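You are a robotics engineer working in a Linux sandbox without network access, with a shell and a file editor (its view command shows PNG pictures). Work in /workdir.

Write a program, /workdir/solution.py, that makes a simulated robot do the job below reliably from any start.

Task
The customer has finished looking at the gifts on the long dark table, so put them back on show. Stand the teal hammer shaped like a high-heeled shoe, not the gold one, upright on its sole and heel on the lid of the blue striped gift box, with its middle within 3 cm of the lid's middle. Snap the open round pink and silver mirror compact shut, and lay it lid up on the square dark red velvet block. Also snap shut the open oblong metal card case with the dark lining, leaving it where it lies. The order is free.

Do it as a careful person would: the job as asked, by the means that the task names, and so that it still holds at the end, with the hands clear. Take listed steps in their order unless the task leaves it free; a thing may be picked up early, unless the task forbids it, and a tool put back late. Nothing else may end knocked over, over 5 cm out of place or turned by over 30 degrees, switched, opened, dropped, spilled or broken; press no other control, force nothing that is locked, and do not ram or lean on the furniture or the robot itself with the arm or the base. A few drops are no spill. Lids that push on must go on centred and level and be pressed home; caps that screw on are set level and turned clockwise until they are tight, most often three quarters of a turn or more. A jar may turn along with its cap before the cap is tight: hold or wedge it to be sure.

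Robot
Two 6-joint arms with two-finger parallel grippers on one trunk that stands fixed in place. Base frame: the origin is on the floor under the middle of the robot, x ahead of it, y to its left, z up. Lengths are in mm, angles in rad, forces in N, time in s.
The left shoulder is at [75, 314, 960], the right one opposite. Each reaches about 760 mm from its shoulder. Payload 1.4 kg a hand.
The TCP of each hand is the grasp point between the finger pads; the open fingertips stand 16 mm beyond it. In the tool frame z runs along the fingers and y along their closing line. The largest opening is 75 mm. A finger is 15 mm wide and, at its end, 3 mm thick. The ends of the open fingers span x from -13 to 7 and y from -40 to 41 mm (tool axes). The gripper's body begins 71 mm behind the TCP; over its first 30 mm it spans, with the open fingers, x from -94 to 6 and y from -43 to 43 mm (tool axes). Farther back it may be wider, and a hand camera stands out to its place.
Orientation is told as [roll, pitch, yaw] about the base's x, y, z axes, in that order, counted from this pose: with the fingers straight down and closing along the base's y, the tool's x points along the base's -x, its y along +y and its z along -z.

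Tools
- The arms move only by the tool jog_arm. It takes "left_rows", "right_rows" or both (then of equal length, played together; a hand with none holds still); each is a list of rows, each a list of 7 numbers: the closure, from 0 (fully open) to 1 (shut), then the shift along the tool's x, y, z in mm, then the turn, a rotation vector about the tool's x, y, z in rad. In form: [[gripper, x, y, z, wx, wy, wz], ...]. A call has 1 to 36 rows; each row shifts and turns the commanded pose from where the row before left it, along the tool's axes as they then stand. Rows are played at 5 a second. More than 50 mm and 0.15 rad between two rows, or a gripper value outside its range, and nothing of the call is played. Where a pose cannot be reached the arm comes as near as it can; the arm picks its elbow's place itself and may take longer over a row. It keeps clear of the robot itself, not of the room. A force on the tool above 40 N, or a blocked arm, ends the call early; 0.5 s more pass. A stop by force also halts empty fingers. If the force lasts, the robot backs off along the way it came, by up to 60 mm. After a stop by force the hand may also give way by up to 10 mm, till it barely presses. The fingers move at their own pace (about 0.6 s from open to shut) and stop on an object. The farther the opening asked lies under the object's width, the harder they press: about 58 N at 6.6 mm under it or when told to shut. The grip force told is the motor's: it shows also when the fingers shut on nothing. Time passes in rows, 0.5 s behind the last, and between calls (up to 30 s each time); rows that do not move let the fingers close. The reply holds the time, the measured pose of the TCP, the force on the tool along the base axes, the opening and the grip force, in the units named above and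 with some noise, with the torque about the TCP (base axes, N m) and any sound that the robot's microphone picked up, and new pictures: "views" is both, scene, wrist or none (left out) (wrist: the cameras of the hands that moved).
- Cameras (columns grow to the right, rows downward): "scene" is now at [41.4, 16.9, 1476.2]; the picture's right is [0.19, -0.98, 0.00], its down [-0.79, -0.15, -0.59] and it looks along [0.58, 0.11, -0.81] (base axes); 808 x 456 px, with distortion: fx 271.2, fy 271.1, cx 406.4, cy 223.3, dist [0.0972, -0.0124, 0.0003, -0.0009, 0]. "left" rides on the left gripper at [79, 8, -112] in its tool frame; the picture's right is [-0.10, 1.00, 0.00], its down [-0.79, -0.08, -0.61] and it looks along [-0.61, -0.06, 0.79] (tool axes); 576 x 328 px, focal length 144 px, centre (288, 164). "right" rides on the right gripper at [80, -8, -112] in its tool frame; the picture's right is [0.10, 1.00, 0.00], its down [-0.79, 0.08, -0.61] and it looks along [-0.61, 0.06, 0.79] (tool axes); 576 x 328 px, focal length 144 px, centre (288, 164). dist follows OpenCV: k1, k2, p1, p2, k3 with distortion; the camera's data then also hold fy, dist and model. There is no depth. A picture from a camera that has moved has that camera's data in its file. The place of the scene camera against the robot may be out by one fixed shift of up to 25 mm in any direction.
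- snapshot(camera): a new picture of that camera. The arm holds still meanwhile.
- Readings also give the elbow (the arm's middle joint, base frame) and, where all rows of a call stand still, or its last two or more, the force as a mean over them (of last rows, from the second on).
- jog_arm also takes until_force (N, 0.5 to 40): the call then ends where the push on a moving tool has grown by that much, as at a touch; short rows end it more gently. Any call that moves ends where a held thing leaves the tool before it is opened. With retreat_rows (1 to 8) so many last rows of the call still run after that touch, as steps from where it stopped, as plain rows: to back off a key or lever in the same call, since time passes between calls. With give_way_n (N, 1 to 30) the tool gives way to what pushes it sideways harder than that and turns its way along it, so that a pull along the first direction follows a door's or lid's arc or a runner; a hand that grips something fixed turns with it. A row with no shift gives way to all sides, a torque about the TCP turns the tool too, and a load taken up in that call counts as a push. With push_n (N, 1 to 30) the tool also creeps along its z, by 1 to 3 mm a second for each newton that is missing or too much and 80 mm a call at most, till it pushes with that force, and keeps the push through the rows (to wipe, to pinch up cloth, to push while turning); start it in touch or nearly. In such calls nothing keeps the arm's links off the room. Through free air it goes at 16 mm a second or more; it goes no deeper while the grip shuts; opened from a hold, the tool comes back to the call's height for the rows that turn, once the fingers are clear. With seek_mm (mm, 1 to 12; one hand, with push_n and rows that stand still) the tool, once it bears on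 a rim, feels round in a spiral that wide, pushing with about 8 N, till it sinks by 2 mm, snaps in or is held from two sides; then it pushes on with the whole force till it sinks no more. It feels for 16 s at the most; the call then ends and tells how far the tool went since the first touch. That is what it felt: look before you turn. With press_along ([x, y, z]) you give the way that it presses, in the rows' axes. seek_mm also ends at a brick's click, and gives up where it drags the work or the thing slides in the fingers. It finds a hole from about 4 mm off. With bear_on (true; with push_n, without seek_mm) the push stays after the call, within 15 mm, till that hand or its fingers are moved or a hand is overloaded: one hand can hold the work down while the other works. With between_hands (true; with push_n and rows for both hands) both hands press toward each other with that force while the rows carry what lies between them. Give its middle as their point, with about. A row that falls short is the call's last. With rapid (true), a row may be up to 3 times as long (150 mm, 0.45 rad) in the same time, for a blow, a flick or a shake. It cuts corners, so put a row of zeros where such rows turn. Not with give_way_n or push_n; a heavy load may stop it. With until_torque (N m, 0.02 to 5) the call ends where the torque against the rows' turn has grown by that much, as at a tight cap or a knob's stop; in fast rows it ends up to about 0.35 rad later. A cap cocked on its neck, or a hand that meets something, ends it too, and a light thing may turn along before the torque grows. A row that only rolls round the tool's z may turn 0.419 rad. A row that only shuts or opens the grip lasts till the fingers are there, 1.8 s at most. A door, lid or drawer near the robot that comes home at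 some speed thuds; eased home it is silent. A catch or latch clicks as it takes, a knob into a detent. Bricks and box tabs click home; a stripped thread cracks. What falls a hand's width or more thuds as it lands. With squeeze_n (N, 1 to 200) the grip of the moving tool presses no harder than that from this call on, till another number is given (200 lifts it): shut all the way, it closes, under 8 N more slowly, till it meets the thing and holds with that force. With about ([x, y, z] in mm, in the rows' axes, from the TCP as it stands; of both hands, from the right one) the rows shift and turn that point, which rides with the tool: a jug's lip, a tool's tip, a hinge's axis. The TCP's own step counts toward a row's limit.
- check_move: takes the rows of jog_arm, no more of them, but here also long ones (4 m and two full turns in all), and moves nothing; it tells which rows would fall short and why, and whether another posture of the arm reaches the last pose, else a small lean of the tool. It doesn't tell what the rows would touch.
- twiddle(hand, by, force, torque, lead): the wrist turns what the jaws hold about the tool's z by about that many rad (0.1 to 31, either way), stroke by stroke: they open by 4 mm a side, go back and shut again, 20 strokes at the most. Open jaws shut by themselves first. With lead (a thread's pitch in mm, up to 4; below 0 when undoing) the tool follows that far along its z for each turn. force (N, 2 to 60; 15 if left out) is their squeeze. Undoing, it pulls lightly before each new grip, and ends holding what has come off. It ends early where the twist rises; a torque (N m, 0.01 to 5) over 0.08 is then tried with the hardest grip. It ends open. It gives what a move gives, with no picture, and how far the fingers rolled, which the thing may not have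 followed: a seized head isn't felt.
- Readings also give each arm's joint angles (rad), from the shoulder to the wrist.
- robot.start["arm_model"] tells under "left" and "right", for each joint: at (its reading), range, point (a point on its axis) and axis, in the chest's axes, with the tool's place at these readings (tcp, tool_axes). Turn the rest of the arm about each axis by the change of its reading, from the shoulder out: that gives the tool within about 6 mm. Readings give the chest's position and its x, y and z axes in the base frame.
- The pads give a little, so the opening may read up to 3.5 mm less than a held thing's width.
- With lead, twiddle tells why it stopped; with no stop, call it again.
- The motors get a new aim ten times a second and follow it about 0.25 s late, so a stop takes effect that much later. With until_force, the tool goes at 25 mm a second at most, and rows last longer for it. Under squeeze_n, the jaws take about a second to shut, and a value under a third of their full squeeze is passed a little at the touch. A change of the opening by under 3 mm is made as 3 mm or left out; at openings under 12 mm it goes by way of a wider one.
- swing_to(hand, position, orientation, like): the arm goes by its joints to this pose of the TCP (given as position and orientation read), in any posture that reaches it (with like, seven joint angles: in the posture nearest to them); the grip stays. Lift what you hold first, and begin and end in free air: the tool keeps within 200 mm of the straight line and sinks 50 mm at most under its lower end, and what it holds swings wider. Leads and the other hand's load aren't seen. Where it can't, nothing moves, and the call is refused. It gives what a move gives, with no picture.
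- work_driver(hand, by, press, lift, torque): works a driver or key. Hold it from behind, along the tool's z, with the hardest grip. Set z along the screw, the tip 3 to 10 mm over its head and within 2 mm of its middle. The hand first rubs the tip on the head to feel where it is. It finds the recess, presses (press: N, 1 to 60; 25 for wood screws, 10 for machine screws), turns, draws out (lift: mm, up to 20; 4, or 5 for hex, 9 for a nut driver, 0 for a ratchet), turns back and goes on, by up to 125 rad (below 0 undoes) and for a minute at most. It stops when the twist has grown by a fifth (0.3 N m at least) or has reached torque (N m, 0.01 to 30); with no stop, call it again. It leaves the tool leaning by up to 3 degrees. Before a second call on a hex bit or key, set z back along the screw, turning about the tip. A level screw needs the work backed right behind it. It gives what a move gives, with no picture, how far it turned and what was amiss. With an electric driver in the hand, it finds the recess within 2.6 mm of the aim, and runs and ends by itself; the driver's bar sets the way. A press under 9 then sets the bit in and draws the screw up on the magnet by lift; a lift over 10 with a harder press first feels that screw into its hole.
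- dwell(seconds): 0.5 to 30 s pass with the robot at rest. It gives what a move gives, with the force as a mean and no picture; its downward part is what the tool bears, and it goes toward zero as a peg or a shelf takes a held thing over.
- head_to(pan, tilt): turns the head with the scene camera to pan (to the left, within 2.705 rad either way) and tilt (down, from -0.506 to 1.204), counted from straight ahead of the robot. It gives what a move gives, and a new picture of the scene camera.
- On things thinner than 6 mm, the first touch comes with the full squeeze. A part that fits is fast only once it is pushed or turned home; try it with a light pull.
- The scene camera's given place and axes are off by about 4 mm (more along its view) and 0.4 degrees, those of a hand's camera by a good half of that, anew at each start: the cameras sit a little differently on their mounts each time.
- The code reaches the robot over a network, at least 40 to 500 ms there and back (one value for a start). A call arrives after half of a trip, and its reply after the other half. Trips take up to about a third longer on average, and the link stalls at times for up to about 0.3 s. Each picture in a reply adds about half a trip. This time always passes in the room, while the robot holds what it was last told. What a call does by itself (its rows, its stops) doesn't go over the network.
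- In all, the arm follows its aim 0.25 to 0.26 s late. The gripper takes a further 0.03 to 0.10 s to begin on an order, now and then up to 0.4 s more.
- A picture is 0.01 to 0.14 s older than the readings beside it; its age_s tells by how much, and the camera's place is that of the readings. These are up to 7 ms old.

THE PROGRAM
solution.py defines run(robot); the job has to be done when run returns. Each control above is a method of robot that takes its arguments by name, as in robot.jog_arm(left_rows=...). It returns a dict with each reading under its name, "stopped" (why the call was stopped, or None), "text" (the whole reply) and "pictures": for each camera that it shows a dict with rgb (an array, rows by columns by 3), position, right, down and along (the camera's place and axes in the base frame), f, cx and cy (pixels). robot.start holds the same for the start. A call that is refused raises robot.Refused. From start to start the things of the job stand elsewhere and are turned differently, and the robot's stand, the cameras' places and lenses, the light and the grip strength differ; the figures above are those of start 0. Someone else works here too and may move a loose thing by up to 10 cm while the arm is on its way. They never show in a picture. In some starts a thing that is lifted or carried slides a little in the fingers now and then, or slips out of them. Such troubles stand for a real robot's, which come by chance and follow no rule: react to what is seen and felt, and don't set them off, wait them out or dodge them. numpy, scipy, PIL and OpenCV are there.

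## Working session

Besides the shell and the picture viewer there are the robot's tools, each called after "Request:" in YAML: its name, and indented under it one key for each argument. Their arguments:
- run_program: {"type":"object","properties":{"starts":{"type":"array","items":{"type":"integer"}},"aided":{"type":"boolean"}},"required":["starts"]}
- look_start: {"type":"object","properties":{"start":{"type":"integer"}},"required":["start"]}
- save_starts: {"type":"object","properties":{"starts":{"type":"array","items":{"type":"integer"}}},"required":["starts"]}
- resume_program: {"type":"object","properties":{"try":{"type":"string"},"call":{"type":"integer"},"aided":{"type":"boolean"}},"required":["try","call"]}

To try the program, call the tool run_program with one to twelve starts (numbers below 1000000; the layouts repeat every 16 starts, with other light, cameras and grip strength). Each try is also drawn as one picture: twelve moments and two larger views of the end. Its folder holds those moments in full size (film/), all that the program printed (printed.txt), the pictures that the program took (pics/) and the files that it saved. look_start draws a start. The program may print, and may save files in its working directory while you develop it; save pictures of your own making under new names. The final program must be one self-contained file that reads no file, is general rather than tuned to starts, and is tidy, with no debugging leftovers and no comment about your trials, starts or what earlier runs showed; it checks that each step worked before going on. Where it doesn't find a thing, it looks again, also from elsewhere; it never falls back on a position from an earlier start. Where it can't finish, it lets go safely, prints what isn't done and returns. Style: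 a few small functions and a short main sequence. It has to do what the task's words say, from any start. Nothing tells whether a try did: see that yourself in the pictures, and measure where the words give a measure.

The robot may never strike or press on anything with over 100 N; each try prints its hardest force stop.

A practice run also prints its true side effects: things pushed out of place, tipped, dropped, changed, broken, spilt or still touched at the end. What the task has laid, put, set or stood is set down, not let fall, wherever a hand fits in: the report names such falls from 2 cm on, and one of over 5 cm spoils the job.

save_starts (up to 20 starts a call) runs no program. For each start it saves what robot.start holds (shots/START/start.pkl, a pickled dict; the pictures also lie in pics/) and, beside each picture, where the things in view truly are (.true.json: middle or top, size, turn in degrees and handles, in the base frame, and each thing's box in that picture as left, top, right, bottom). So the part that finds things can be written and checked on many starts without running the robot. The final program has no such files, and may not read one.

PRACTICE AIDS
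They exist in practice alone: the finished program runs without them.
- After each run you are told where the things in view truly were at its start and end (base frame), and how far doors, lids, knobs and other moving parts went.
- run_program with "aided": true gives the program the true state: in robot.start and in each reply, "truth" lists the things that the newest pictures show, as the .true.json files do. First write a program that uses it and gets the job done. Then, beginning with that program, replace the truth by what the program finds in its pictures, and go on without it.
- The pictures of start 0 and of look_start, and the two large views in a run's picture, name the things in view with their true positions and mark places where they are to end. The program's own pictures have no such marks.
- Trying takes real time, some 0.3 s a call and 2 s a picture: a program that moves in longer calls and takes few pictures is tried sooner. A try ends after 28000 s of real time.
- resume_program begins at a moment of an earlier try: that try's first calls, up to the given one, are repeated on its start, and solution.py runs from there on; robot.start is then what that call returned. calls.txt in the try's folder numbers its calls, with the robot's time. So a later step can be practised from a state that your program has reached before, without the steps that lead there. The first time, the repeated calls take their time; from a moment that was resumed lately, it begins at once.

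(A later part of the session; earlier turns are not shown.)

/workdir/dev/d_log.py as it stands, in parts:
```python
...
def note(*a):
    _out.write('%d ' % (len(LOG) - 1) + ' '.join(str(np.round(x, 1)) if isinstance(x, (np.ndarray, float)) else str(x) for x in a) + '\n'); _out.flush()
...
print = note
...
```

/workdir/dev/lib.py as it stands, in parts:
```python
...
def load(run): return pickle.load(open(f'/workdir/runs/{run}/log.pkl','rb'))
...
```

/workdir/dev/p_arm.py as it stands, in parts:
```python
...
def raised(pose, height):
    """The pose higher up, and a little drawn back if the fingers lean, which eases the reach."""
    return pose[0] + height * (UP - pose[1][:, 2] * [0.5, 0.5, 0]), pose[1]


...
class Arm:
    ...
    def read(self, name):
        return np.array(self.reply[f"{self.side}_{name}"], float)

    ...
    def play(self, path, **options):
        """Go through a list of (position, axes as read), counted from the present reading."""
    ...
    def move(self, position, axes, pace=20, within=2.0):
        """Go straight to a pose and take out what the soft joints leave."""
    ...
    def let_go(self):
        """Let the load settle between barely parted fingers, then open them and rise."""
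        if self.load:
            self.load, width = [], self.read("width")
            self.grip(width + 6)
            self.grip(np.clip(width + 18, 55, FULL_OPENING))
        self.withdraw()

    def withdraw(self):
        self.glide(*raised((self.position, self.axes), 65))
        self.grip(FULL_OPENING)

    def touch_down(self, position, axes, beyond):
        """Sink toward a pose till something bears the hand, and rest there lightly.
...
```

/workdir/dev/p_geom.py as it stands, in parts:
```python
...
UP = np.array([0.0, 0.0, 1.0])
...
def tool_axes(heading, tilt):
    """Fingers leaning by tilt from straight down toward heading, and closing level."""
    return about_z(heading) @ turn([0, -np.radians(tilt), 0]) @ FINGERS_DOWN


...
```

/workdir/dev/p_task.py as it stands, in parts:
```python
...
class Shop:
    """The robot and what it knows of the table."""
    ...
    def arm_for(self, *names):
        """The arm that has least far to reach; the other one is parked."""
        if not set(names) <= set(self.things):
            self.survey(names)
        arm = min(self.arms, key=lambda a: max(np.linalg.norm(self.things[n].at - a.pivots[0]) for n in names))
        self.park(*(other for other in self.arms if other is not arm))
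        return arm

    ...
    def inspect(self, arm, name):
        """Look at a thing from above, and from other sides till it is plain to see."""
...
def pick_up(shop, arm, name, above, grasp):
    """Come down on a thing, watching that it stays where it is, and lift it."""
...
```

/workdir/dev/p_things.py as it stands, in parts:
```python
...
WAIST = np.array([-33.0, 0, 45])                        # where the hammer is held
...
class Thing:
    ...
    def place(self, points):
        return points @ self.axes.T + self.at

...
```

```bash
cd /workdir/dev && cat p_task.py; cat d_log.py dv.sh mk.sh
```

```text
# ---------------------------------------------------------------- keeping track

SOUGHT = {"box": "blue box", "white box": "white box", "other white box": "white box", "hammer": "teal hammer",
          "gold hammer": "gold hammer", "block": "velvet block", "case": "case", "compact": "compact"}
NEEDED = {"box", "hammer", "block", "case", "compact"}
GOALS = {"hammer": "box", "compact": "block"}
HEIGHTS = {"box": BOX_HEIGHT, "block": BLOCK_HEIGHT}
LEAST_FIT, GOOD_FIT, SURE_FIT = 0.3, 0.42, 0.55


def apart(one, other):
    return np.linalg.norm((one.at - other.at)[:2])


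def perch(name, things):
    """A list with the thing as it would stand in the middle of its goal, if that is known."""
    goal = things.get(GOALS.get(name))
    return [Thing(SOUGHT[name], goal.at + HEIGHTS[GOALS[name]] * UP)] if goal else []


class Shop:
    """The robot and what it knows of the table."""

    def __init__(self, robot):
        self.robot = robot
        self.arms = [Arm(robot, side) for side in ("left", "right")]
        self.table, self.things = None, {}
        self.latched = set()    # the things whose lids have been pressed home

    def others(self, *names):
        return [thing for name, thing in self.things.items() if name not in names]

    def arm_for(self, *names):
        """The arm that has least far to reach; the other one is parked."""
        if not set(names) <= set(self.things):
            self.survey(names)
        arm = min(self.arms, key=lambda a: max(np.linalg.norm(self.things[n].at - a.pivots[0]) for n in names))
        self.park(*(other for other in self.arms if other is not arm))
        return arm

    def park(self, *arms):
        for arm in arms:
            side = np.sign(arm.pivots[0, 1])
            position = np.array([150, 600 * side, 1020])
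            if np.linalg.norm(arm.position - position) > 40:
                arm.travel(position, tool_axes(72 * side, 12), self.others())

    def scan(self, picture):
        """The things that a head picture shows.  Each hides its part of it from the next."""
        found, view = {}, View(picture, self.table)
        for name, kind in SOUGHT.items():
            lid = LID_OPEN if kind in LIDS and name not in self.latched else 0.0
            thing = fittest([search(view, Thing(kind, self.table.middle, lid=lid), (190, 850))]
                            + [search(View(picture, self.table), spot, 50) for spot in perch(name, self.things | found)])
            if thing.fit > LEAST_FIT:
                found[name] = thing
                view = view.without(thing.solids(), 1)
        return found

    def survey(self, names):
        """Look round with the head, the arms out of the way, till the named things are found."""
        self.park(*self.arms)
        for pan in (0.1, 0.55, -0.4):
            picture = self.robot.head_to(pan=pan, tilt=0.95)["pictures"]["scene"]
            self.table = self.table or Table(View(picture))
            self.things = self.scan(picture) | self.things
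            if set(names) <= set(self.things):
                return
        raise Trouble("there is no sign of the " + " and the ".join(set(names) - set(self.things)))

    def look(self, arm, name):
        """A view from the hand, without the pale things that could be taken for the named one."""
        pale = [thing for thing in self.others(name) if KEY_COLOUR[thing.kind] in ("metal", "white")]
        return arm.look(self.table).without([solid for thing in pale for solid in thing.solids()])

    def spot(self, arm, name):
        """Look for a thing from where the hand is, first where it was last and then round about."""
        view, guess = self.look(arm, name), self.things[name]
        swivel = 30 if name == "box" else 180

        def find(place, reach):
            return best(search(view, replace(place, lid=lid), reach, swivel) for lid in LIDS.get(place.kind, [0.0]))
        found = find(guess, 30)
        if found.fit < (SURE_FIT if guess.at[2] == TABLE_TOP else LEAST_FIT) or apart(found, guess) > 30:
            rivals = [found, find(replace(guess, at=np.r_[guess.at[:2], TABLE_TOP]), 130)]
            rivals += [find(spot, 70) for spot in perch(name, self.things) if apart(spot, guess) < 200]
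            found = fittest(rivals)
        if found.fit > GOOD_FIT and found.shown > 0.55 and name != "compact":
            found = arm.gauge_height(view, found)
        found = refine_turn(view, found)
        if found.fit > LEAST_FIT:
            self.things[name] = replace(found, close=True)
            self.spot_neighbours(view.without(found.solids(), 1), name)
        return found

    def spot_neighbours(self, view, name):
        """Place the things round one, its goal above all, by the same picture."""
        for other, thing in self.things.items():
            gap = apart(thing, self.things[name])
            if other != name and (gap < 60 if thing.close else gap < 200):
                better = refine(view, thing, 14 if thing.close else 30)
                if better.fit > GOOD_FIT and better.shown > 0.6:
                    self.things[other] = better

    def inspect(self, arm, name):
        """Look at a thing from above, and from other sides till it is plain to see."""
        for swing in (0, 0, 40, -40):
            guess = self.things[name]
            arm.travel(*choose(arm, look_options(arm, guess, swing), self.others())[0], self.others())
            found = self.spot(arm, name)
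            if found.fit > GOOD_FIT and found.shown > 0.7 and np.linalg.norm(found.at - guess.at) < 45:
                return self.things[name]
        del self.things[name]
        raise Trouble(f"the {name} can't be made out")

    def check(self, arm, name, least=LEAST_FIT):
        """How far a thing stands, across the line of sight, from where it was last seen."""
        known = self.things[name]
        found = refine_across(self.look(arm, name), known)
        if found.fit < least or np.linalg.norm(found.at - known.at) > 18:
            raise Trouble(f"the {name} isn't where it was")
        return found.at - known.at


# ---------------------------------------------------------------- planning
# An option is (cost, poses): one way of doing a step, and how little it is liked.

def choose(arm, options, things, opening=FULL_OPENING, room=25):
    """The poses of the option that is best reached and keeps best clear of the things.

    After repeated setbacks, options that are nearly as good get their turn.
    """
    costs, plans = zip(*options)
    positions, axes = (np.array([pose[i] for poses in plans for pose in poses]) for i in (0, 1))
    costs = costs + arm.strain(positions, axes).reshape(len(plans), -1).max(1)
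    costs += 8 * max(0, arm.setbacks - 1) * np.random.default_rng(arm.setbacks).random(len(plans))
    cheap = np.argsort(costs)[:60]
    index = np.arange(len(positions)).reshape(len(plans), -1)[cheap].ravel()
    gaps = arm.clearance(positions[index], axes[index], things, opening).reshape(len(cheap), -1).min(1)
    costs = costs[cheap] + 120 * ramp(gaps, room, 0) ** 2
    if not np.isfinite(costs.min()):
        raise Trouble("it is out of reach")
    return plans[cheap[costs.argmin()]]


def look_options(arm, thing, swing):
    tall = thing.bounds()[1][2]
    for aside, tilt, ahead, higher in product((-30, -15, 0, 15, 30), range(0, 50, 10), (10, 21), (0, 40, 80)):
        heading = arm.bearing(thing.at) + swing + aside
        axes = tool_axes(heading, tilt)
        sight = about_z(heading) @ [np.tan(np.radians(tilt + ahead)), 0, -1]
        camera = thing.middle - sight * (max(tall + 50, 115) + higher - tall / 2 + (axes @ CAMERA)[2])
        yield 0.2 * abs(aside) + 0.6 * tilt + 0.1 * (21 - ahead) + 0.12 * higher, [(camera - axes @ CAMERA, axes)]


def behind_lid(thing, angle, gap):
    """A point that is gap behind the lid when it is open by angle.

    As the lid falls the point runs toward the hinge, so that a finger that follows it
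    rubs downward and keeps the light thing from sliding away.
    """
    radius = -2 * HINGES[thing.kind][0] * (0.56 + 0.32 * (angle / LID_OPEN) ** 1.5)
    return thing.place(turn([0, -np.radians(angle), 0]) @ [radius, 0, LID_THICKNESS + gap] + HINGES[thing.kind])


def shutting_options(arm, thing):
    start = behind_lid(thing, thing.lid, 20)
    for aside, tilt in product(range(-75, 76, 15), range(0, 50, 8)):
        axes = tool_axes(arm.bearing(thing.at) + aside, tilt)
        tips = [start + 45 * UP, start, behind_lid(thing, 0, 0)]
        yield 0.1 * abs(aside) + 0.5 * tilt, [(tip - axes @ [-2, 0, FINGERTIP], axes) for tip in tips]


def carrying(grasp, down):
    return [raised(grasp, 50), grasp, raised(down, 42), down]


def haven_options(table, thing, lifted):
    """Low ways to a place inside the table's edges, where a load can be raised safely."""
    for shift in block(range(-120, 121, 20), range(-120, 121, 20), [0]):
        yield (0.1 * np.linalg.norm(shift) + 0.6 * max(0, 150 - table.inside(thing.at + shift)),
               [(lifted[0] + share * shift, lifted[1]) for share in (0.4, 0.7, 1)])


def compact_options(arm, compact, velvet):
    """Take the shut compact by its rim, clear of hinge and catch, and lay it clear of the loose corner."""
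    def poses(at, heading, tilt):
        axes = tool_axes(heading, tilt)
        position = at - axes @ [-2.5, 0, 8]
        position[2] = at[2] - (axes @ [1, 0, FINGERTIP])[2]
        return position, axes

    def closes_along(heading, yaw):
        return ramp(abs(np.sin(np.radians(heading - yaw))), 0.8, 1)
    goal = velvet.place(np.array([-5.5, -5.5, BLOCK_HEIGHT]))
    for aside, goal_aside, tilt in product(range(-75, 76, 15), range(-30, 31, 15), range(0, 46, 5)):
        heading, goal_heading = arm.bearing(compact.at) + aside, arm.bearing(goal) + goal_aside
        yield (0.1 * abs(aside) + 0.1 * abs(goal_aside) + 0.4 * tilt + 20 * closes_along(heading, compact.yaw)
               + 8 * closes_along(goal_heading, velvet.yaw + 45),
               carrying(poses(compact.at, heading, tilt), poses(goal, goal_heading, tilt)))


def hammer_options(hammer, box):
    """Take the hammer by its waist and stand it so that heel and sole are well on the lid."""
    def poses(shoe, grasp):
        return shoe.place(WAIST), shoe.axes @ grasp
    for side, tilt, across in product((0, 180), range(0, 66, 6), range(0, 360, 5)):
        placed = replace(hammer, yaw=box.yaw + across)
        placed.at = box.at + placed.axes @ [4, 0, BOX_HEIGHT]
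        margin = (box.bounds()[1] - abs((placed.place(FEET) - box.at) @ box.axes))[:, :2].min()
        if margin > 8 and (side == 0 or tilt < 20):
            grasp = tool_axes(side, tilt)
            yield (0.5 * abs(tilt - 36) + 0.1 * max(0, 26 - margin) ** 2,
                   carrying(poses(hammer, grasp), poses(placed, grasp)))


# ---------------------------------------------------------------- the steps
# A step first looks whether its work is done.  If not, it has one go at it.

OPENINGS = {"compact": 72, "hammer": 58}        # to go round a thing
WIDTHS = {"compact": (49, 61), "hammer": (20, 34)}    # what a sound grip reads


def shut(shop, name):
    """Fold a lid down with a fingertip and press it till its catch clicks."""
    arm = shop.arm_for(name)
    thing = shop.inspect(arm, name)
    if thing.lid == 0 and name in shop.latched:
        return True
    above, behind, on_top = choose(arm, shutting_options(arm, thing), shop.others(name), opening=0)
    arm.travel(*above, shop.others())
    shop.check(arm, name)
    arm.grip(0)
    arm.move(*behind)
    shop.check(arm, name, least=-0.1)   # the fingers may hide it by now
    arm.heard = ""
    for angle in np.arange(thing.lid, 10, -14):
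        arm.glide(behind[0] + behind_lid(thing, angle, 3) - behind_lid(thing, thing.lid, 20), behind[1], 10, 0.9)
    touched = arm.touch_down(*on_top, beyond=14)
    if "click" in arm.heard or (thing.lid == 0 and touched is not None):
        shop.latched.add(name)
    arm.withdraw()
    shop.things[name] = replace(thing, lid=0.0)
    return False


def pick_up(shop, arm, name, above, grasp):
    """Come down on a thing, watching that it stays where it is, and lift it."""
    arm.grip(OPENINGS[name])
    arm.travel(*above, shop.others())
    shift = shop.check(arm, name)
    arm.move(*raised((grasp[0] + shift, grasp[1]), 22), within=4)
    shift = shop.check(arm, name)
    if name == "compact":
        arm.touch_down(grasp[0] + shift, grasp[1], beyond=10)
        arm.move(arm.position + 2 * UP, grasp[1])
    else:
        arm.move(grasp[0] + shift, grasp[1])
        shift = shop.check(arm, name)
        arm.move(grasp[0] + shift, grasp[1])
    arm.rise += grasp[0][2] - arm.position[2]
    arm.grip(0)
    if not WIDTHS[name][0] < arm.read("width") < WIDTHS[name][1]:
        arm.grip(OPENINGS[name])
        raise Trouble(f"the {name} can't be gripped")
    thing = shop.things.pop(name)
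    arm.load = [(thing.place(points) - grasp[0]) @ grasp[1] for _, points in thing.parts()]
    return thing


def set_down(shop, arm, goal, over, down):
    """Bring the load over its goal, wherever that is by now, and lower it till it is borne."""
    def follow(pose):
        spin = about_z((found.yaw - planned.yaw + 45) % 90 - 45)
        return found.at + spin @ (pose[0] - planned.at), spin @ pose[1]
    planned = found = shop.things[goal]
    for _ in range(3):
        arm.travel(*follow(over), shop.others())
        known, found = found, shop.spot(arm, goal)
        if apart(found, known) < 22 and found.fit > LEAST_FIT:
            if arm.touch_down(*follow(down), beyond=16) is None:
                break
            return
        if found.fit < GOOD_FIT:
            break
    del shop.things[goal]
    raise Trouble(f"the {goal} isn't where it was")


def carry(shop, arm, name, above, grasp, over, down):
    """Move a thing onto its goal.  If that fails while it is still held, put it back."""
    thing, spot, start = pick_up(shop, arm, name, above, grasp), perch(name, shop.things)[0], arm.position
    try:
        lifted = start + 22 * UP, grasp[1]
        arm.move(*lifted, within=6)
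        if thing.at[2] == TABLE_TOP:
            arm.move(*choose(arm, haven_options(shop.table, thing, lifted), shop.others(), arm.read("width"), 55)[-1], within=6)
        set_down(shop, arm, GOALS[name], over, down)
    except Trouble:
        if arm.load:
            arm.travel(start + max(50, arm.position[2] - start[2] + 20) * UP, grasp[1], shop.others())
            arm.touch_down(start, grasp[1], beyond=20)
        raise
    finally:
        spin = np.degrees(rotvec_of(arm.axes @ grasp[1].T)[2])
        thing = replace(thing, at=arm.position + about_z(spin) @ (thing.at - grasp[0]), yaw=thing.yaw + spin)
        spot = (perch(name, shop.things) + [spot])[0]
        thing.at[2] = spot.at[2] if apart(thing, spot) < 50 else TABLE_TOP
        shop.things[name] = thing
        arm.let_go()


def lay_compact(shop, name):
    arm = shop.arm_for(name, "block")
    if not shop.things["block"].close:
        shop.inspect(arm, "block")
    compact, velvet = shop.inspect(arm, name), shop.things["block"]
    if compact.lid > 0:
        return shut(shop, name)
    if compact.at[2] > TABLE_TOP and apart(compact, velvet) < 24:
        return True
    carry(shop, arm, name, *choose(arm, compact_options(arm, compact, velvet), shop.others(name, "block")))
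    return False


def stand_hammer(shop, name):
    arm = shop.arm_for(name, "box")
    if not shop.things["box"].close:
        shop.inspect(arm, "box")
    hammer, box = shop.inspect(arm, name), shop.things["box"]
    if hammer.at[2] > TABLE_TOP and apart(hammer, box) < 20:
        return True
    carry(shop, arm, name, *choose(arm, hammer_options(hammer, box), shop.others(name), OPENINGS[name]))
    return False


def persist(shop, step, name):
    """Repeat a step till it is seen to be done; gives the reason if it never is."""
    reason = "it doesn't come right"
    for arm in shop.arms:
        arm.setbacks = 0
    for _ in range(8):
        try:
            if step(shop, name):
                return None
        except (Trouble, shop.robot.Refused) as trouble:
            reason = str(trouble)
            note("TROUBLE", reason)
            for arm in shop.arms:
                arm.setbacks += 1
                if arm.position[2] < TABLE_TOP + 150:
                    arm.withdraw()
    return reason


JOBS = [(shut, "case", "shutting the card case"), (shut, "compact", "shutting the compact"),
        (lay_compact, "compact", "laying the compact on the velvet block"),
        (stand_hammer, "hammer", "standing the hammer on the gift box")]


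def run(robot):
    shop = Shop(robot)
    for step, name, job in JOBS:
        reason = persist(shop, step, name)
        if reason:
            print(f"Not done: {job}: {reason}.")
    shop.park(*shop.arms)


# ---- development logging (not part of the final program)
import pickle, traceback
LOG, NOTES = [], []
class Rec:
    def __init__(s, robot):
        s.r = robot; s.start = robot.start; s.Refused = robot.Refused; LOG.append(('start', {}, robot.start))
    def __getattr__(s, n):
        f = getattr(s.r, n)
        def g(**k):
            o = f(**k); LOG.append((n, k, o))
            odd = [str(v)[:90] for key, v in o.items() if 'reach' in key] + ([o['stopped']] if o.get('stopped') else []) + ([o['heard']] if o.get('heard') else [])
            if odd: note('  !', *odd)
            return o
        return g
_out = open('trace.txt', 'w')
def note(*a):
    _out.write('%d ' % (len(LOG) - 1) + ' '.join(str(np.round(x, 1)) if isinstance(x, (np.ndarray, float)) else str(x) for x in a) + '\n'); _out.flush()
def brief(t):
    return 'None' if t is None else '%s (%.0f %.0f %.0f) yaw %.0f lid %.0f fit %.2f shown %.2f' % (t.kind, *t.at, (t.yaw + 180) % 360 - 180, t.lid, t.fit, t.shown)
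def _wrap(owner, name, after):
    f = owner[name] if isinstance(owner, dict) else getattr(owner, name)
    def g(*a, **k):
        r = f(*a, **k); after(r, *a, **k); return r
    if isinstance(owner, dict): owner[name] = g
    else: setattr(owner, name, g)
def _ht(axes):
    return 'h%.0f t%.0f' % (np.degrees(np.arctan2(-axes[0, 1], axes[1, 1])), np.degrees(np.arcsin(-axes[2, 0])))
def _spot(r, shop, arm, name, *a, **k):
    NOTES.append((len(LOG) - 1, arm.side, name, r and dict(r.__dict__), dict(offsets=arm.offsets, rise=arm.rise, load=arm.load)))
    note('spot', name, brief(r), 'rise %.1f' % arm.rise)
_wrap(Shop, 'spot', _spot)
_wrap(Shop, 'check', lambda r, shop, arm, name, **k: note('check', name, r))
_wrap(Arm, 'touch_down', lambda r, arm, p, *a, **k: note('touch', r, arm.position - p, 'w', arm.read('width')))
_wrap(globals(), 'pick_up', lambda r, shop, arm, *a: note('picked', arm.read('width')))
_wrap(Shop, 'survey', lambda r, shop, *a, **k: [note('survey', brief(t)) for t in shop.things.values() if 'white' not in t.kind])
_wrap(globals(), 'choose', lambda r, *a, **k: len(r) > 1 and note('plan', *[f'{p.round(0)} {_ht(R)}' for p, R in r[1::2]]))
_wrap(Arm, 'move', lambda r, arm, p, R, *a, **k: np.linalg.norm(p - arm.position) < 8 or note('MISS', arm.side, p - arm.position))
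_run, _print = run, print
print = note
def run(robot):
    try:
        _run(Rec(robot))
    except Exception:
        note(traceback.format_exc()); _print(traceback.format_exc())
    finally:
        pickle.dump(LOG, open('log.pkl', 'wb')); pickle.dump(NOTES, open('notes.pkl', 'wb'))
#!/bin/bash
cd /workdir/dev; ./mk.sh p_geom.py p_things.py p_see.py p_arm.py p_task.py d_log.py
#!/bin/bash
cd /workdir/dev; cat "$@" > ../solution.py; python3 -m py_compile ../solution.py && wc -l ../solution.py
```

```bash
cd /workdir/dev; cat ti.py ev.py tr.py lib.py; ls ../runs | tail -30
```

```text
import db;from lib import *
from scipy.spatial.transform import Rotation as Rot
for r in [x for p in sys.argv[1:] for x in db.runs(p)]:
    L=load(r);out=[];held=False
    for i,(n,k,o) in enumerate(L):
        side='left' if 'left_rows' in k else 'right'
        if side+'_rows' not in k: continue
        w=o[side+'_width'];p=np.array(o[side+'_position']);h=[t for t in o.get('truth',[]) if t['name']=='shoe hammer' and np.linalg.norm(t['centre']-p)<60]
        if 18<w<34 and o[side+'_finger_force']>15 and h:
            t=h[0]
            if not held:
                g=(p-t['centre'])@Rot.from_euler('z',t['yaw'],degrees=True).as_matrix()+[0,0,38]
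                out.append(f"\n{r} F{o[side+'_finger_force']:.0f} w{w} at {g.round()} pitch {np.degrees(o[side+'_orientation'][1]):.0f}:")
            held=True;out.append(str(t['tilt']))
        elif w>34 or w<10: held=False
    print(*out,end='')
# ev.py pattern : summary of aided runs
import db;from lib import *
S=load_parts('p_geom','p_things')
for r in sorted(db.runs(sys.argv[1]),key=lambda r:int(r.split('start')[1].split('_')[0])):
    L=load(r);TL=truth_log(L);tr=open(f'/workdir/runs/{r}/trace.txt').read().split('\n')
    T=[true_things(S,t) for t in TL];s=''
    if 'compact' in T[-1]:
        c=[t['compact'] for t in T];k=[j for j in range(1,len(c)) if c[j].lid!=c[j-1].lid]
        if k: s+=f" lid slid {np.linalg.norm(c[k[-1]].at-c[k[0]-1].at):.0f}"
        e=T[-1];f=[t['now'] for t in TL[-1] if t['name']=='velvet corner']
        s+=f" | case {np.linalg.norm(e['case'].at-T[0]['case'].at):.0f} lid {e['case'].lid} | comp {((e['compact'].at-e['velvet block'].at)@e['velvet block'].axes).round()} flap {f}"
        if 'teal hammer' in e: s+=f" | ham {((e['teal hammer'].at-e['blue box'].at)@e['teal hammer'].axes).round()}"
    print(r,f"{len(L)} calls {L[-1][2].get('time',0):.0f}s",s)
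    for l in tr:
        if any(k in l for k in('TROUBLE','Not done','Error','stopped')): print('     ',l[:150])
# tr.py run a b : truth of moving things per call
from lib import *
L=load(sys.argv[1]);TL=truth_log(L);prev=None
for i in range(int(sys.argv[2]),int(sys.argv[3])+1):
    n,k,o=L[i];side='left' if 'left_rows' in k else 'right'
    cur={t['name']+str(t.get('size',[0])[0]):(t['centre'],t.get('yaw')) for t in TL[i][::-1] if t['name'] in('shoe hammer','stock box lid','mirror compact','velvet plinth','card case')}
    print(i,len(k.get(side+'_rows',[])),np.round(o[side+'_position']).astype(int),np.round(o[side+'_orientation'],2),o[side+'_width'],*[f"{n[:10]} {np.int32(c)} {y}" for n,(c,y) in cur.items() if prev and prev.get(n)!=(c,y)]);prev=cur
import sys,types,os
D=os.path.dirname(os.path.abspath(__file__))
def load_parts(*names):
    m=types.ModuleType('sol');sys.modules['sol']=m
    for n in names: exec(compile(open(f'{D}/{n}.py').read(),f'{D}/{n}.py','exec'),m.__dict__)
    return m
import numpy as np,cv2,pickle
def load(run): return pickle.load(open(f'/workdir/runs/{run}/log.pkl','rb'))
def true_things(S,entries):
    """truth entries (latest per thing) -> dict kind -> Thing"""
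    T={}
    for t in entries:
        n=t['name'];c=np.array(t['centre'],float)
        if 'size' not in t: continue
        at=np.array([c[0],c[1],t['foot_top_z'][0]])
        if n=='shoe hammer': T.setdefault('h',[]).append(S.Thing('teal hammer',at,t['yaw']))
        if n=='stock box lid' and t['size'][0]==168: T['blue box']=S.Thing('blue box',at-[0,0,53],t['yaw'])
        if n=='velvet plinth': T['velvet block']=S.Thing('velvet block',at,t['yaw'])
        if n=='card case': T['case']=S.Thing('case',at,t['yaw'],100)
        if n=='mirror compact': T['compact']=S.Thing('compact',at,t['yaw']-90,100)
    for t in entries:
        if t['name']=='teal card case lid' and 'case' in T: T['case'].lid=round(t['now']) if t['now']>3 else 0
        if t['name']=='pink mirror compact lid' and 'compact' in T: T['compact'].lid=round(t['now']) if t['now']>3 else 0
    h=T.pop('h',[])
    if len(h)==2: T['teal hammer']=h[0];T['gold hammer']=h[1];h[1].kind='gold hammer'
    return T
def wrap(a,p=360): return (a+p/2)%p-p/2
def picture(S,view,things,centre,half=110,n=220,cols=((0,255,0),(255,0,255),(0,255,255))):
    along=centre-view.at;d=np.linalg.norm(along);along=along/d
    right=S.unit(np.cross(view.axes[:,1],along));down=np.cross(along,right)
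    g=np.linspace(-half,half,n);X,Y=np.meshgrid(g,g)
    P=centre+X[...,None]*right+Y[...,None]*down
    px=view.project(P).astype(np.float32)
    im=cv2.remap(view.rgb,px,None,cv2.INTER_CUBIC)[...,::-1];im=(255*(im/255)**.75).astype(np.uint8).copy()
    im[cv2.remap(view.free,px,None,cv2.INTER_NEAREST)==0,0]=120
    for t,c in zip(things,cols):
        for _,p in t.parts():
            q=t.place(p)-view.at;u=(np.c_[q@right,q@down]/np.maximum(q@along,5)[:,None]*d+half)/(2*half)*(n-1)
            cv2.polylines(im,[cv2.convexHull(np.int32(u*8))],True,c,1,cv2.LINE_AA,3)
    return im
def sheet(ims,cols,out='/workdir/v/a.png'):
    ims=list(ims)
    while len(ims)%cols: ims.append(ims[0]*0)
    cv2.imwrite(out,np.vstack([np.hstack(ims[i:i+cols]) for i in range(0,len(ims),cols)]))
def label(im,s):
    for j,l in enumerate(s.split('\n')): cv2.putText(im,l,(2,11+12*j),0,.38,(0,255,255),1,cv2.LINE_AA)
    return im
def truth_log(L):
    """list (per log entry) of accumulated truth entries"""
    hs=[]
    for n,k,o in L:
        h=[t for t in o.get('truth',[]) if t['name']=='shoe hammer']
        if len(h)==2: hs=sorted(h,key=lambda t:t['centre'][1]);break
    def key(t):
        if t['name']=='shoe hammer' and hs: return 'h1' if np.linalg.norm(np.subtract(t['centre'],hs[1]['centre']))<25 else 'h0'
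        return t['name']+str(t.get('size',[0])[0] if 'box' in t['name'] else '')
    T={}
    for n,k,o in L:
        for t in o.get('truth',[]): T.setdefault(key(t),t)
    out=[]
    for n,k,o in L:
        for t in o.get('truth',[]): T[key(t)]=t
        out.append([T[k] for k in sorted(T)])
    return out
class Fake:
    def __init__(s,start): s.start=start
    def jog_arm(s,**k): return s.o
def replay(S,run):
    """yields (i, arm, view, true things) for every hand picture, with the arm's skew learnt as in the run"""
    L=load(run);TL=truth_log(L);r=Fake(L[0][2])
    sc=[o['pictures']['scene'] for n,k,o in L[1:] if 'scene' in o.get('pictures',{})]
    tab=S.Table(S.View(sc[0]));A={s:S.Arm(r,s) for s in('left','right')}
    for i,(n,k,o) in enumerate(L):
        for side,a in A.items():
            if i and side in o.get('pictures',{}):
                r.o=o;a.reply=o;yield i,a,a.look(tab),true_things(S,TL[i])
def explain(S,view,thing,n=230):
    """picture | picture with outlines | score per pixel"""
    P=S.Patch(view,thing,1,.6);sh=P.draw(thing);st=np.arange(-P.half,P.half+1)
    px=view.project(P.eye+P.ray(np.dstack(np.meshgrid(st,st)))).astype(np.float32)
    im=cv2.remap(view.rgb,px,None,cv2.INTER_CUBIC)[...,::-1];im=(255*(im/255)**.7).astype(np.uint8)
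    c=lambda m:m[P.reach:-P.reach,P.reach:-P.reach]
    e=sum(c(P.maps[k])*m for k,m in sh.items());whole=sum(sh.values());e=e-c(P.spill)*(cv2.dilate(whole,P.halo)-whole)
    E=np.dstack([e*0,np.clip(e,0,1),np.clip(-e,0,1)])*255
    ys,xs=np.nonzero(whole);h=max(np.ptp(ys),np.ptp(xs))/2+18;M=np.array([[n/2/h,0,n/2-n/2/h*(xs.min()+xs.max())/2],[0,n/2/h,n/2-n/2/h*(ys.min()+ys.max())/2]])
    W=lambda a:cv2.warpAffine(a,M,(n,n))
    im=W(np.ascontiguousarray(im));o=im.copy()
    for k,m in sh.items(): cv2.drawContours(o,cv2.findContours(np.uint8(W(m)>.5),cv2.RETR_LIST,cv2.CHAIN_APPROX_NONE)[0],-1,(0,255,0) if k in('other','mirror','dark') else (255,0,255),1)
    return np.hstack([im,o,W(E.astype(np.uint8))])[::-1,::-1].copy()
008_start4
008_start5
008_start6
009_start2
009_start3
009_start4
009_start7
010_start10
010_start11
010_start3
010_start4
010_start8
010_start9
011_start11
011_start12
011_start13
011_start14
011_start15
011_start3
011_start8
012_start16
012_start17
012_start18
012_start20
012_start21
012_start22
012_start23
012_start28
012_start29
012_start31
```

```bash
cd /workdir/dev && python3 ti.py '01[012]*' 2>&1 | tail -60
```

```text
010_start10 F60 w29.0 at [-25.  -2.  51.] pitch -40: 0 0 9 10 10 10 
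010_start10 F60 w28.8 at [-19.  -7.  58.] pitch -46: 0 4 9 12 12 13 19 18 16 15 15 14 14 15 14 15 15 15 12 10 8 7 4 2 1 1 1 1
010_start11 F55 w26.5 at [-28.   0.  60.] pitch -63: 0 3 4 4 4 3 2 3 1 1 1 2 3 1 1 1 2 1 1 0 1 1 1 1 1 0
010_start3 F56 w28.3 at [-28.  -3.  42.] pitch -59: 0 1 0 1 
010_start3 F56 w27.7 at [-30.  -3.  45.] pitch -60: 1 3 2 2 1 1 1 1 1 1 1 1 1 1 1 1 1 1 2 2
010_start4 F56 w28.1 at [-30.   0.  53.] pitch -56: 0 2 3 3 1 1 3 0 0 1 1 1 1 1 1 2 1 1
010_start8 F50 w28.6 at [-30.   1.  46.] pitch -37: 0 5 13 19 35 33 32 31 31 80 82 82 82 82 82 82 82 82 82 82 82 82 82 82 82
010_start9 F54 w27.9 at [-39.   2.  39.] pitch -39: 1 3 2 1 1 2 0 1 0 0 0 0 0 1 0 0 0 0 0
011_start11 F55 w28.3 at [-32.   1.  58.] pitch -63: 0 2 1 0 1 4 2 2 3 3 2 2 2 1 3 3 3 4 4 4
011_start12 F60 w28.1 at [-29.  -2.  47.] pitch -37: 0 1 7 8 11 9 8 10 10 9 9 9 9 8 7 6 4 4 3 3
011_start13 F56 w28.2 at [-31.  -3.  57.] pitch -63: 0 1 1 1 2 3 4 5 4 4 4 4 5 5 5 6 6 5
011_start14 F53 w27.6 at [-34.  -1.  42.] pitch -41: 1 2 3 1 
011_start14 F53 w27.8 at [-29.  -0.  42.] pitch -41: 1 2 3 2 1 1 1 3 1 1 1 1 1 1 1 1 1 1 1
011_start15 F58 w27.2 at [-28.  -2.  46.] pitch -36: 1 3 2 1 1 1 2 2 1 1 1 2 2 1 1 1 1 1 1
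011_start3 F55 w27.7 at [-30.  -1.  41.] pitch -59: 1 2 2 2 2 2 2 1 2 2 2 2 2 2 2 2 2 2
011_start8 F50 w28.2 at [-30.  -1.  47.] pitch -38: 0 1 17 18 35 35 34 33 33 51 54 54 54 55 55 40 39 39 39 37 36 33 28 1 1 1 0 0
012_start16 F58 w28.4 at [-30.   3.  48.] pitch -31: 0 1 13 19 29 29 29 28 72 75 74 75 75 65 65 65 64 62 60 56 63
012_start17 F56 w27.5 at [-38.  -4.  36.] pitch -34: 1 3 1 1 2 2 1 4 3 2 2 2 1 1 2 2 2 2 2 2
012_start18 F57 w27.5 at [-28.   0.  34.] pitch -44: 0 3 3 2 1 1 1 2 1 1 1 0 1 1 1 2 2 2
012_start20 F57 w28.5 at [-27.  -0.  54.] pitch -57: 0 0 0 1 3 4 4 5 5 4 4 5 4 4 5 5 5 6 6 6 6 6 6 6 5 4
012_start21 F50 w27.8 at [-30.  -5.  29.] pitch -49: 0 2 3 2 0 0 0 3 1 1 1 1 1 1 2 2 2
012_start22 F58 w28.5 at [-24.  -2.  48.] pitch -49: 0 1 1 2 5 4 3 3 4 4 4 4 4 4 5 4 3 3
012_start23 F52 w27.7 at [-30.  -4.  39.] pitch -33: 1 0 1 2 4 4 4 5 4 4 4 4 5 5 4 2 1 1
012_start28 F60 w28.1 at [-29.  -0.  47.] pitch -36: 0 2 10 10 14 15 15 15 15 15 15 14 13 12 11 10 9 
012_start28 F60 w27.8 at [-30.   0.  52.] pitch -42: 0 3 2 2 1 1 1 1 0 0 0 0 1 1 1 1 1 1 1 1
012_start29 F56 w27.5 at [-34.  -3.  59.] pitch -63: 0 3 3 2 1 2 1 2 1 1 1 1 1 1 1 1 1 1 0 1 1 1 1 1
012_start31 F58 w27.7 at [-35.  -3.  43.] pitch -35: 1 3 1 1 1 1 1 4 2 2 2 1 1 1 2 1 1 1 2 2
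```

```bash
cd /workdir/dev && cat x3.py w2.py hm.py | head -60; ls ../runs/012_start16 ../runs/012_start16/film; cat ../runs/012_start16/trace.txt | tail -32 | cut -c1-170
```

```text
# x3.py run:idx:kind ... explain sheets from truth-started refine
import db;from lib import *
S=load_parts('p_geom','p_things','p_see','p_arm')
ims=[]
for a in sys.argv[1:]:
    r,i,kind=a.split(':');d=[d for d in db.views(S,r) if d['i']==int(i)][0];v=db.view(S,d);t=d['T'][kind]
    f=S.refine(v,t,25)
    if kind!='compact': f=S.refine_range(v,f)
    ims.append(label(explain(S,v,f,170),f'{r} {i} fit {f.fit:.2f} sh {f.shown:.2f} {(f.at-t.at).round()} {wrap(f.yaw-t.yaw):.0f}'))
sheet(ims,3)
# w2.py run:idx,idx ... 
from lib import *
ims=[];box=(0,260,110,470);sc=1
for a in sys.argv[1:]:
    if a.startswith('box='): box=tuple(map(int,a[4:].split(',')));continue
    if a.startswith('sc='): sc=float(a[3:]);continue
    run,ii=a.split(':');L=load(run)
    for i in map(int,ii.split(',')):
        for c,p in L[i][2].get('pictures',{}).items():
            im=p['rgb'][...,::-1];im=im[box[0]:box[1],box[2]:box[3]] if c!='scene' else cv2.resize(im[100:330,200:520],(box[3]-box[2],box[1]-box[0]))
            im=cv2.resize(im,None,fx=sc,fy=sc,interpolation=cv2.INTER_CUBIC)
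            ims.append(label((255*(im/255)**.75).astype(np.uint8).copy(),f'{run} {i}'))
sheet(ims,min(int(1850/ims[0].shape[1]),len(ims)))
from data import *
exec(open('p_geom.py').read())
def hand_solids(w):
    def finger(s):
        h=w/2
        return np.vstack([block([-5,1],[s*h,s*(h+2)],[16]),block([-13,7],[s*h,s*(h+7)],[-8]),block([-55,6],[s*h,s*(h+24)],[-71])])
    return [finger(1),finger(-1),block([-94,6],[-48,48],[-101,-71]),block([-74,-15],[-30,30],[-170,-101])]
ims=[]
for run,side,k in[('004_start0','right',1),('004_start0','right',4)]:
    i,o,T=list(shots(run,side))[k];cam=Cam(o['pictures'][side]);p=np.array(o[side+'_position']);R=rpy2R(o[side+'_orientation'])
    im=cv2.resize((255*(cam.img[...,::-1]/255)**.5).astype(np.uint8),None,fx=2.5,fy=2.5,interpolation=cv2.INTER_CUBIC)
    for S in hand_solids(o[side+'_width']):
        u=(cam.proj(S@R.T+p)+.5)*2.5;cv2.polylines(im,[cv2.convexHull(np.int32(u))],True,(0,255,0))
    ims.append(im[300:,350:1100])
for run,k in[('003_start0',3),('003_start0',6)]:
    i,o,T=list(shots(run,'scene'))[k];side='right' if k==3 else 'left';cam=Cam(o['pictures']['scene']);cam.pos+=[-13,13,0];p=np.array(o[side+'_position']);R=rpy2R(o[side+'_orientation'])
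    im,M=crop(cam,p-80*R[:,2],170,0,750);im=(255*(im/255)**.5).astype(np.uint8)
    for S in hand_solids(o[side+'_width'])+[block([64,94],[-15,15],[-127,-97])+[0,8*(1 if side=='left' else -1),0]]:
        u=cam.proj(S@R.T+p)@M[:,:2].T+M[:,2];cv2.polylines(im,[cv2.convexHull(np.int32(u))],True,(0,255,0))
    ims.append(im)
cv2.imwrite('../v/a.png',np.vstack([np.hstack(ims[:2]),np.hstack(ims[2:])]))
../runs/012_start16:
calls.txt
film
film.png
log.pkl
notes.pkl
pics
printed.txt
solution.py
trace.txt

../runs/012_start16/film:
00_0s.png
01_55s.png
02_77s.png
03_128s.png
04_181s.png
05_261s.png
06_327s.png
07_415s.png
08_496s.png
09_557s.png
10_583s.png
11_611s.png
76 spot compact compact (446 -109 760) yaw -106 lid 0 fit 0.69 shown 1.00 rise 1.2
76 plan [ 439. -113.  772.] h26 t45 [602.  -8. 802.] h28 t45
80 check compact [0.2 1.4 1.7]
83 check compact [-0.5  1.6  1. ]
91 touch 3.9 [1.8 0.3 4.9] w 71.6
94 picked 52.9
96 plan [ 481. -109.  794.] h26 t45
103 spot block velvet block (606 -12 760) yaw -150 lid 0 fit 0.67 shown 1.00 rise -0.5
110 touch 6.8 [7.6 5.1 7.5] w 52.9
117 spot compact compact (616 -1 790) yaw 90 lid 0 fit 0.72 shown 1.00 rise -0.5
124 spot box blue box (542 196 760) yaw -90 lid 0 fit 0.82 shown 0.95 rise -4.3
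130 spot hammer teal hammer (523 509 760) yaw 0 lid 0 fit 0.73 shown 1.00 rise 0.0
130 plan [490. 508. 805.] h0 t30 [527. 221. 878.] h-60 t30
135 check hammer [ 0.5 -0.9  0.8]
137 check hammer [ 0.7 -2.7  1.2]
140 check hammer [ 1.6 -1.9  2.9]
143 picked 28.4
146 plan [492. 464. 828.] h0 t30
155 spot box blue box (540 195 760) yaw -90 lid 0 fit 0.79 shown 0.71 rise -3.2
163 touch 31.2 [10.9 -6.5 33.4] w 27.7
170 spot hammer teal hammer (436 233 760) yaw -40 lid 0 fit 0.12 shown 0.32 rise -3.2
173 spot hammer teal hammer (437 234 760) yaw -40 lid 0 fit 0.13 shown 0.32 rise -3.2
176 spot hammer teal hammer (438 163 760) yaw 43 lid 0 fit 0.08 shown 0.31 rise -3.2
181 spot hammer teal hammer (445 247 760) yaw -54 lid 0 fit 0.03 shown 0.35 rise -3.2
181 TROUBLE the hammer can't be made out
187 TROUBLE there is no sign of the hammer
190 TROUBLE there is no sign of the hammer
193 TROUBLE there is no sign of the hammer
196 TROUBLE there is no sign of the hammer
199 TROUBLE there is no sign of the hammer
202 TROUBLE there is no sign of the hammer
202 Not done: standing the hammer on the gift box: there is no sign of the hammer.
```

```bash
cd /workdir/dev && python3 w2.py box=0,328,100,476 sc=1.2 012_start16:130,135,140,155 012_start17:140 >/dev/null; python3 - <<'E'
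from lib import *
for r in ['012_start16','012_start17']:
    L=load(r)
    print(r,[i for i,(n,k,o) in enumerate(L) if o.get('pictures')])
L=load('012_start16')
for i in range(140,166):
    n,k,o=L[i];side='left'
    h=[t for t in o.get('truth',[]) if t['name']=='shoe hammer' and np.linalg.norm(np.array(t['centre'])-o['left_position'])<90]
    print(i,len(k.get('left_rows',[])),np.round(o['left_position']),o['left_width'],o['left_force'],o['left_moment'],[(t['centre'],t['tilt']) for t in h])
print(h)
E
```

```text
012_start16 [0, 6, 10, 13, 17, 36, 43, 46, 50, 69, 72, 76, 80, 83, 103, 117, 124, 130, 135, 137, 140, 155, 170, 173, 176, 181, 185, 186, 187, 188, 189, 190, 191, 192, 193, 194, 195, 196, 197, 198, 199, 200, 201, 202]
012_start17 [0, 6, 10, 14, 18, 38, 45, 48, 52, 71, 74, 77, 81, 84, 103, 121, 128, 131, 136, 138, 141, 153, 170]
140 1 [492. 506. 806.] 57.6 [-0.2, -1.7, 1.3] [-0.04, -0.03, -0.02] [([522.0, 503.0, 798.0], 0), ([505.0, 572.0, 798.0], 0)]
141 2 [490. 507. 806.] 57.6 [-4.9, -1.9, -0.5] [0.12, -0.07, 0.02] [([522.0, 503.0, 798.0], 0), ([505.0, 572.0, 798.0], 0)]
142 2 [492. 506. 808.] 57.6 [-3.4, -0.8, -0.5] [0.07, 0.0, -0.03] [([522.0, 503.0, 798.0], 0), ([505.0, 572.0, 798.0], 0)]
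143 2 [492. 506. 808.] 28.4 [-2.0, -1.4, 0.9] [0.0, -0.08, -0.02] [([522.0, 503.0, 798.0], 0), ([505.0, 572.0, 798.0], 0)]
144 3 [484. 502. 810.] 28.4 [0.0, 0.1, -4.0] [0.04, -0.05, -0.03] [([513.0, 499.0, 799.0], 1), ([505.0, 572.0, 798.0], 0)]
145 3 [486. 503. 824.] 28.1 [-0.3, 0.1, -5.1] [0.07, -0.05, -0.03] [([514.0, 500.0, 815.0], 13), ([505.0, 572.0, 798.0], 0)]
146 2 [489. 504. 829.] 28.1 [0.2, 0.1, -4.6] [0.04, -0.01, -0.01] [([517.0, 502.0, 823.0], 19), ([505.0, 572.0, 798.0], 0)]
147 6 [497. 452. 836.] 28.1 [5.1, 2.2, -3.3] [-0.03, 0.05, -0.06] [([523.0, 452.0, 832.0], 29)]
148 2 [497. 452. 836.] 28.1 [4.4, 3.6, -1.7] [0.04, 0.07, -0.02] [([523.0, 451.0, 832.0], 29)]
149 2 [496. 448. 835.] 28.1 [2.6, 1.5, -2.0] [0.1, -0.01, 0.01] [([522.0, 448.0, 832.0], 29)]
150 2 [496. 448. 835.] 28.1 [0.8, 1.6, -2.5] [0.09, -0.05, -0.04] [([522.0, 447.0, 832.0], 28)]
151 7 [485. 442. 906.] 27.7 [0.7, -0.3, -5.1] [0.08, 0.02, 0.01] [([500.0, 441.0, 909.0], 72)]
152 3 [491. 445. 920.] 27.7 [1.1, 0.9, -4.9] [0.04, 0.07, 0.01] [([506.0, 443.0, 923.0], 75)]
153 24 [526. 237. 935.] 27.7 [-0.3, -0.4, -2.2] [0.06, 0.03, 0.05] [([533.0, 226.0, 939.0], 74)]
154 3 [523. 230. 924.] 27.7 [-3.3, 0.1, -2.9] [0.07, 0.0, 0.02] [([531.0, 220.0, 929.0], 75)]
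155 1 [523. 230. 924.] 27.7 [-3.4, 0.3, -3.2] [0.1, -0.02, 0.01] [([531.0, 220.0, 929.0], 75)]
156 7 [533. 214. 915.] 27.7 [3.0, 0.6, 5.7] [0.03, 0.13, -0.03] [([542.0, 201.0, 921.0], 65)]
157 2 [533. 215. 914.] 27.7 [-0.4, 0.7, 4.3] [-0.14, 0.13, -0.02] [([542.0, 201.0, 921.0], 65)]
158 2 [533. 215. 914.] 27.7 [1.0, 1.0, 6.4] [-0.09, 0.14, 0.0] [([543.0, 201.0, 921.0], 65)]
159 2 [534. 214. 914.] 27.7 [1.3, 0.1, 8.5] [-0.03, 0.11, 0.0] [([543.0, 200.0, 920.0], 64)]
160 2 [536. 212. 913.] 27.7 [2.9, 0.3, 8.9] [-0.08, 0.19, -0.04] [([546.0, 197.0, 920.0], 62)]
161 2 [538. 210. 913.] 27.7 [0.0, 0.8, 9.2] [-0.14, 0.15, 0.0] [([548.0, 194.0, 920.0], 60)]
162 2 [541. 207. 912.] 27.7 [1.5, 0.1, 9.3] [-0.13, 0.18, 0.01] [([551.0, 189.0, 919.0], 56)]
163 3 [537. 213. 915.] 27.7 [-8.0, 0.0, 0.8] [-0.17, -0.06, -0.03] [([547.0, 198.0, 921.0], 63)]
164 2 [531. 215. 905.] 34.6 [-3.4, 0.8, 1.8] [-0.12, -0.07, 0.03] [([531.0, 217.0, 918.0], 79)]
165 2 [531. 215. 905.] 54.7 [-3.6, 1.0, 1.6] [-0.06, -0.12, 0.01] [([518.0, 214.0, 915.0], 85)]
[{'name': 'shoe hammer', 'centre': [518.0, 214.0, 915.0], 'size': [168.0, 47.0, 76.0], 'yaw': -101.0, 'tilt': 85, 'foot_top_z': [825.0, 1004.0]}]
```

View /workdir/v/a.png

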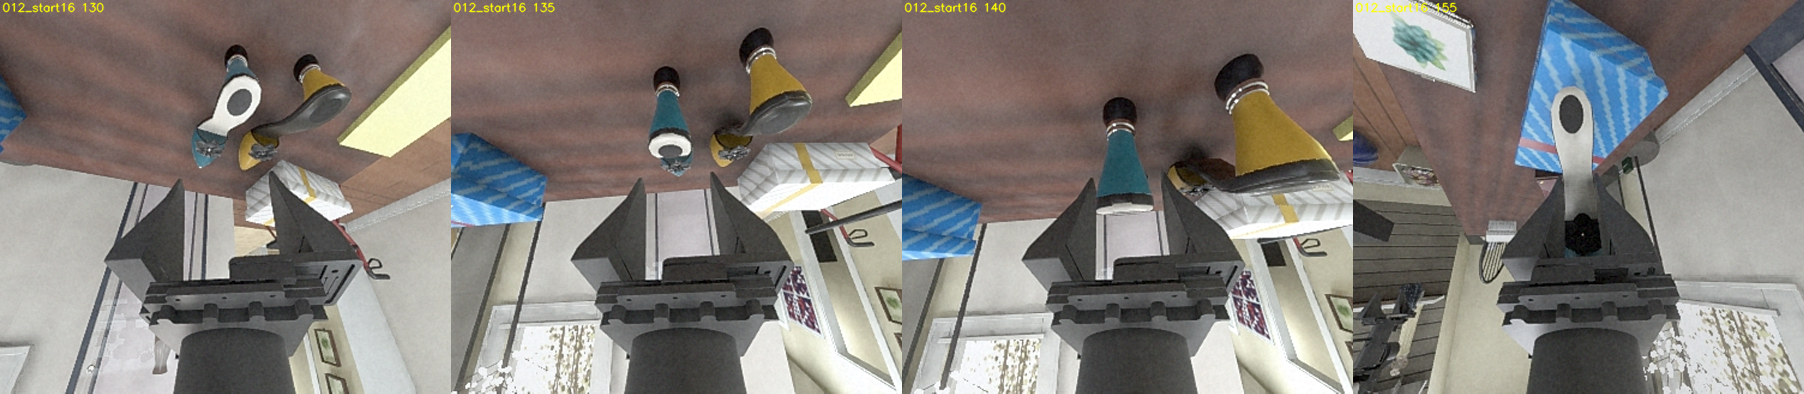

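```bash
cd /workdir/dev && cat > e4.py <<'E'

def run(robot):
    shop = Shop(robot)
    for wx, wz in ((-62, 60), (-52, 55), (-44, 50)):
        WAIST[:] = wx, 0, wz
        try:
            arm = shop.arm_for("hammer", "box")
            hammer = shop.inspect(arm, "hammer"); hammer = shop.inspect(arm, "hammer")
            R = hammer.axes @ tool_axes(0, 36); grasp = hammer.place(WAIST), R
            thing = pick_up(shop, arm, "hammer", raised(grasp, 50), grasp)
            start = arm.position
            def tell(s):
                h = min([t for t in arm.reply["truth"] if t["name"] == "shoe hammer"], key=lambda t: np.linalg.norm(t["centre"] - arm.position))
                note(s, (arm.read("position") - h["centre"]) + [0, 0, 38], h["tilt"], h["yaw"], h["foot_top_z"], arm.read("width"), arm.read("finger_force"))
            tell(f"grip {wx}")
            arm.move(start + 50 * UP, R, within=6); tell("lifted")
            for sq in (30, 18, 10, 6):
                p, A = arm.position, arm.read_axes
                arm.play([(p + d * UP, A) for d in (0, 0, 0, 0, 12, -6, 12, -6, 0, 0)], squeeze_n=sq); tell(f"sq {sq}")
            arm.touch_down(start, R, beyond=12); tell("down")
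            shop.things["hammer"] = thing
            arm.play([(arm.position, arm.read_axes)], squeeze_n=200)
            arm.let_go()
        except Trouble as t:
            note("TROUBLE", t); arm.load = []; arm.withdraw(); shop.things["hammer"] = hammer
E
./mk.sh p_geom.py p_things.py p_see.py p_arm.py p_task.py e4.py d_log.py
```

```text
1124 ../solution.py
```

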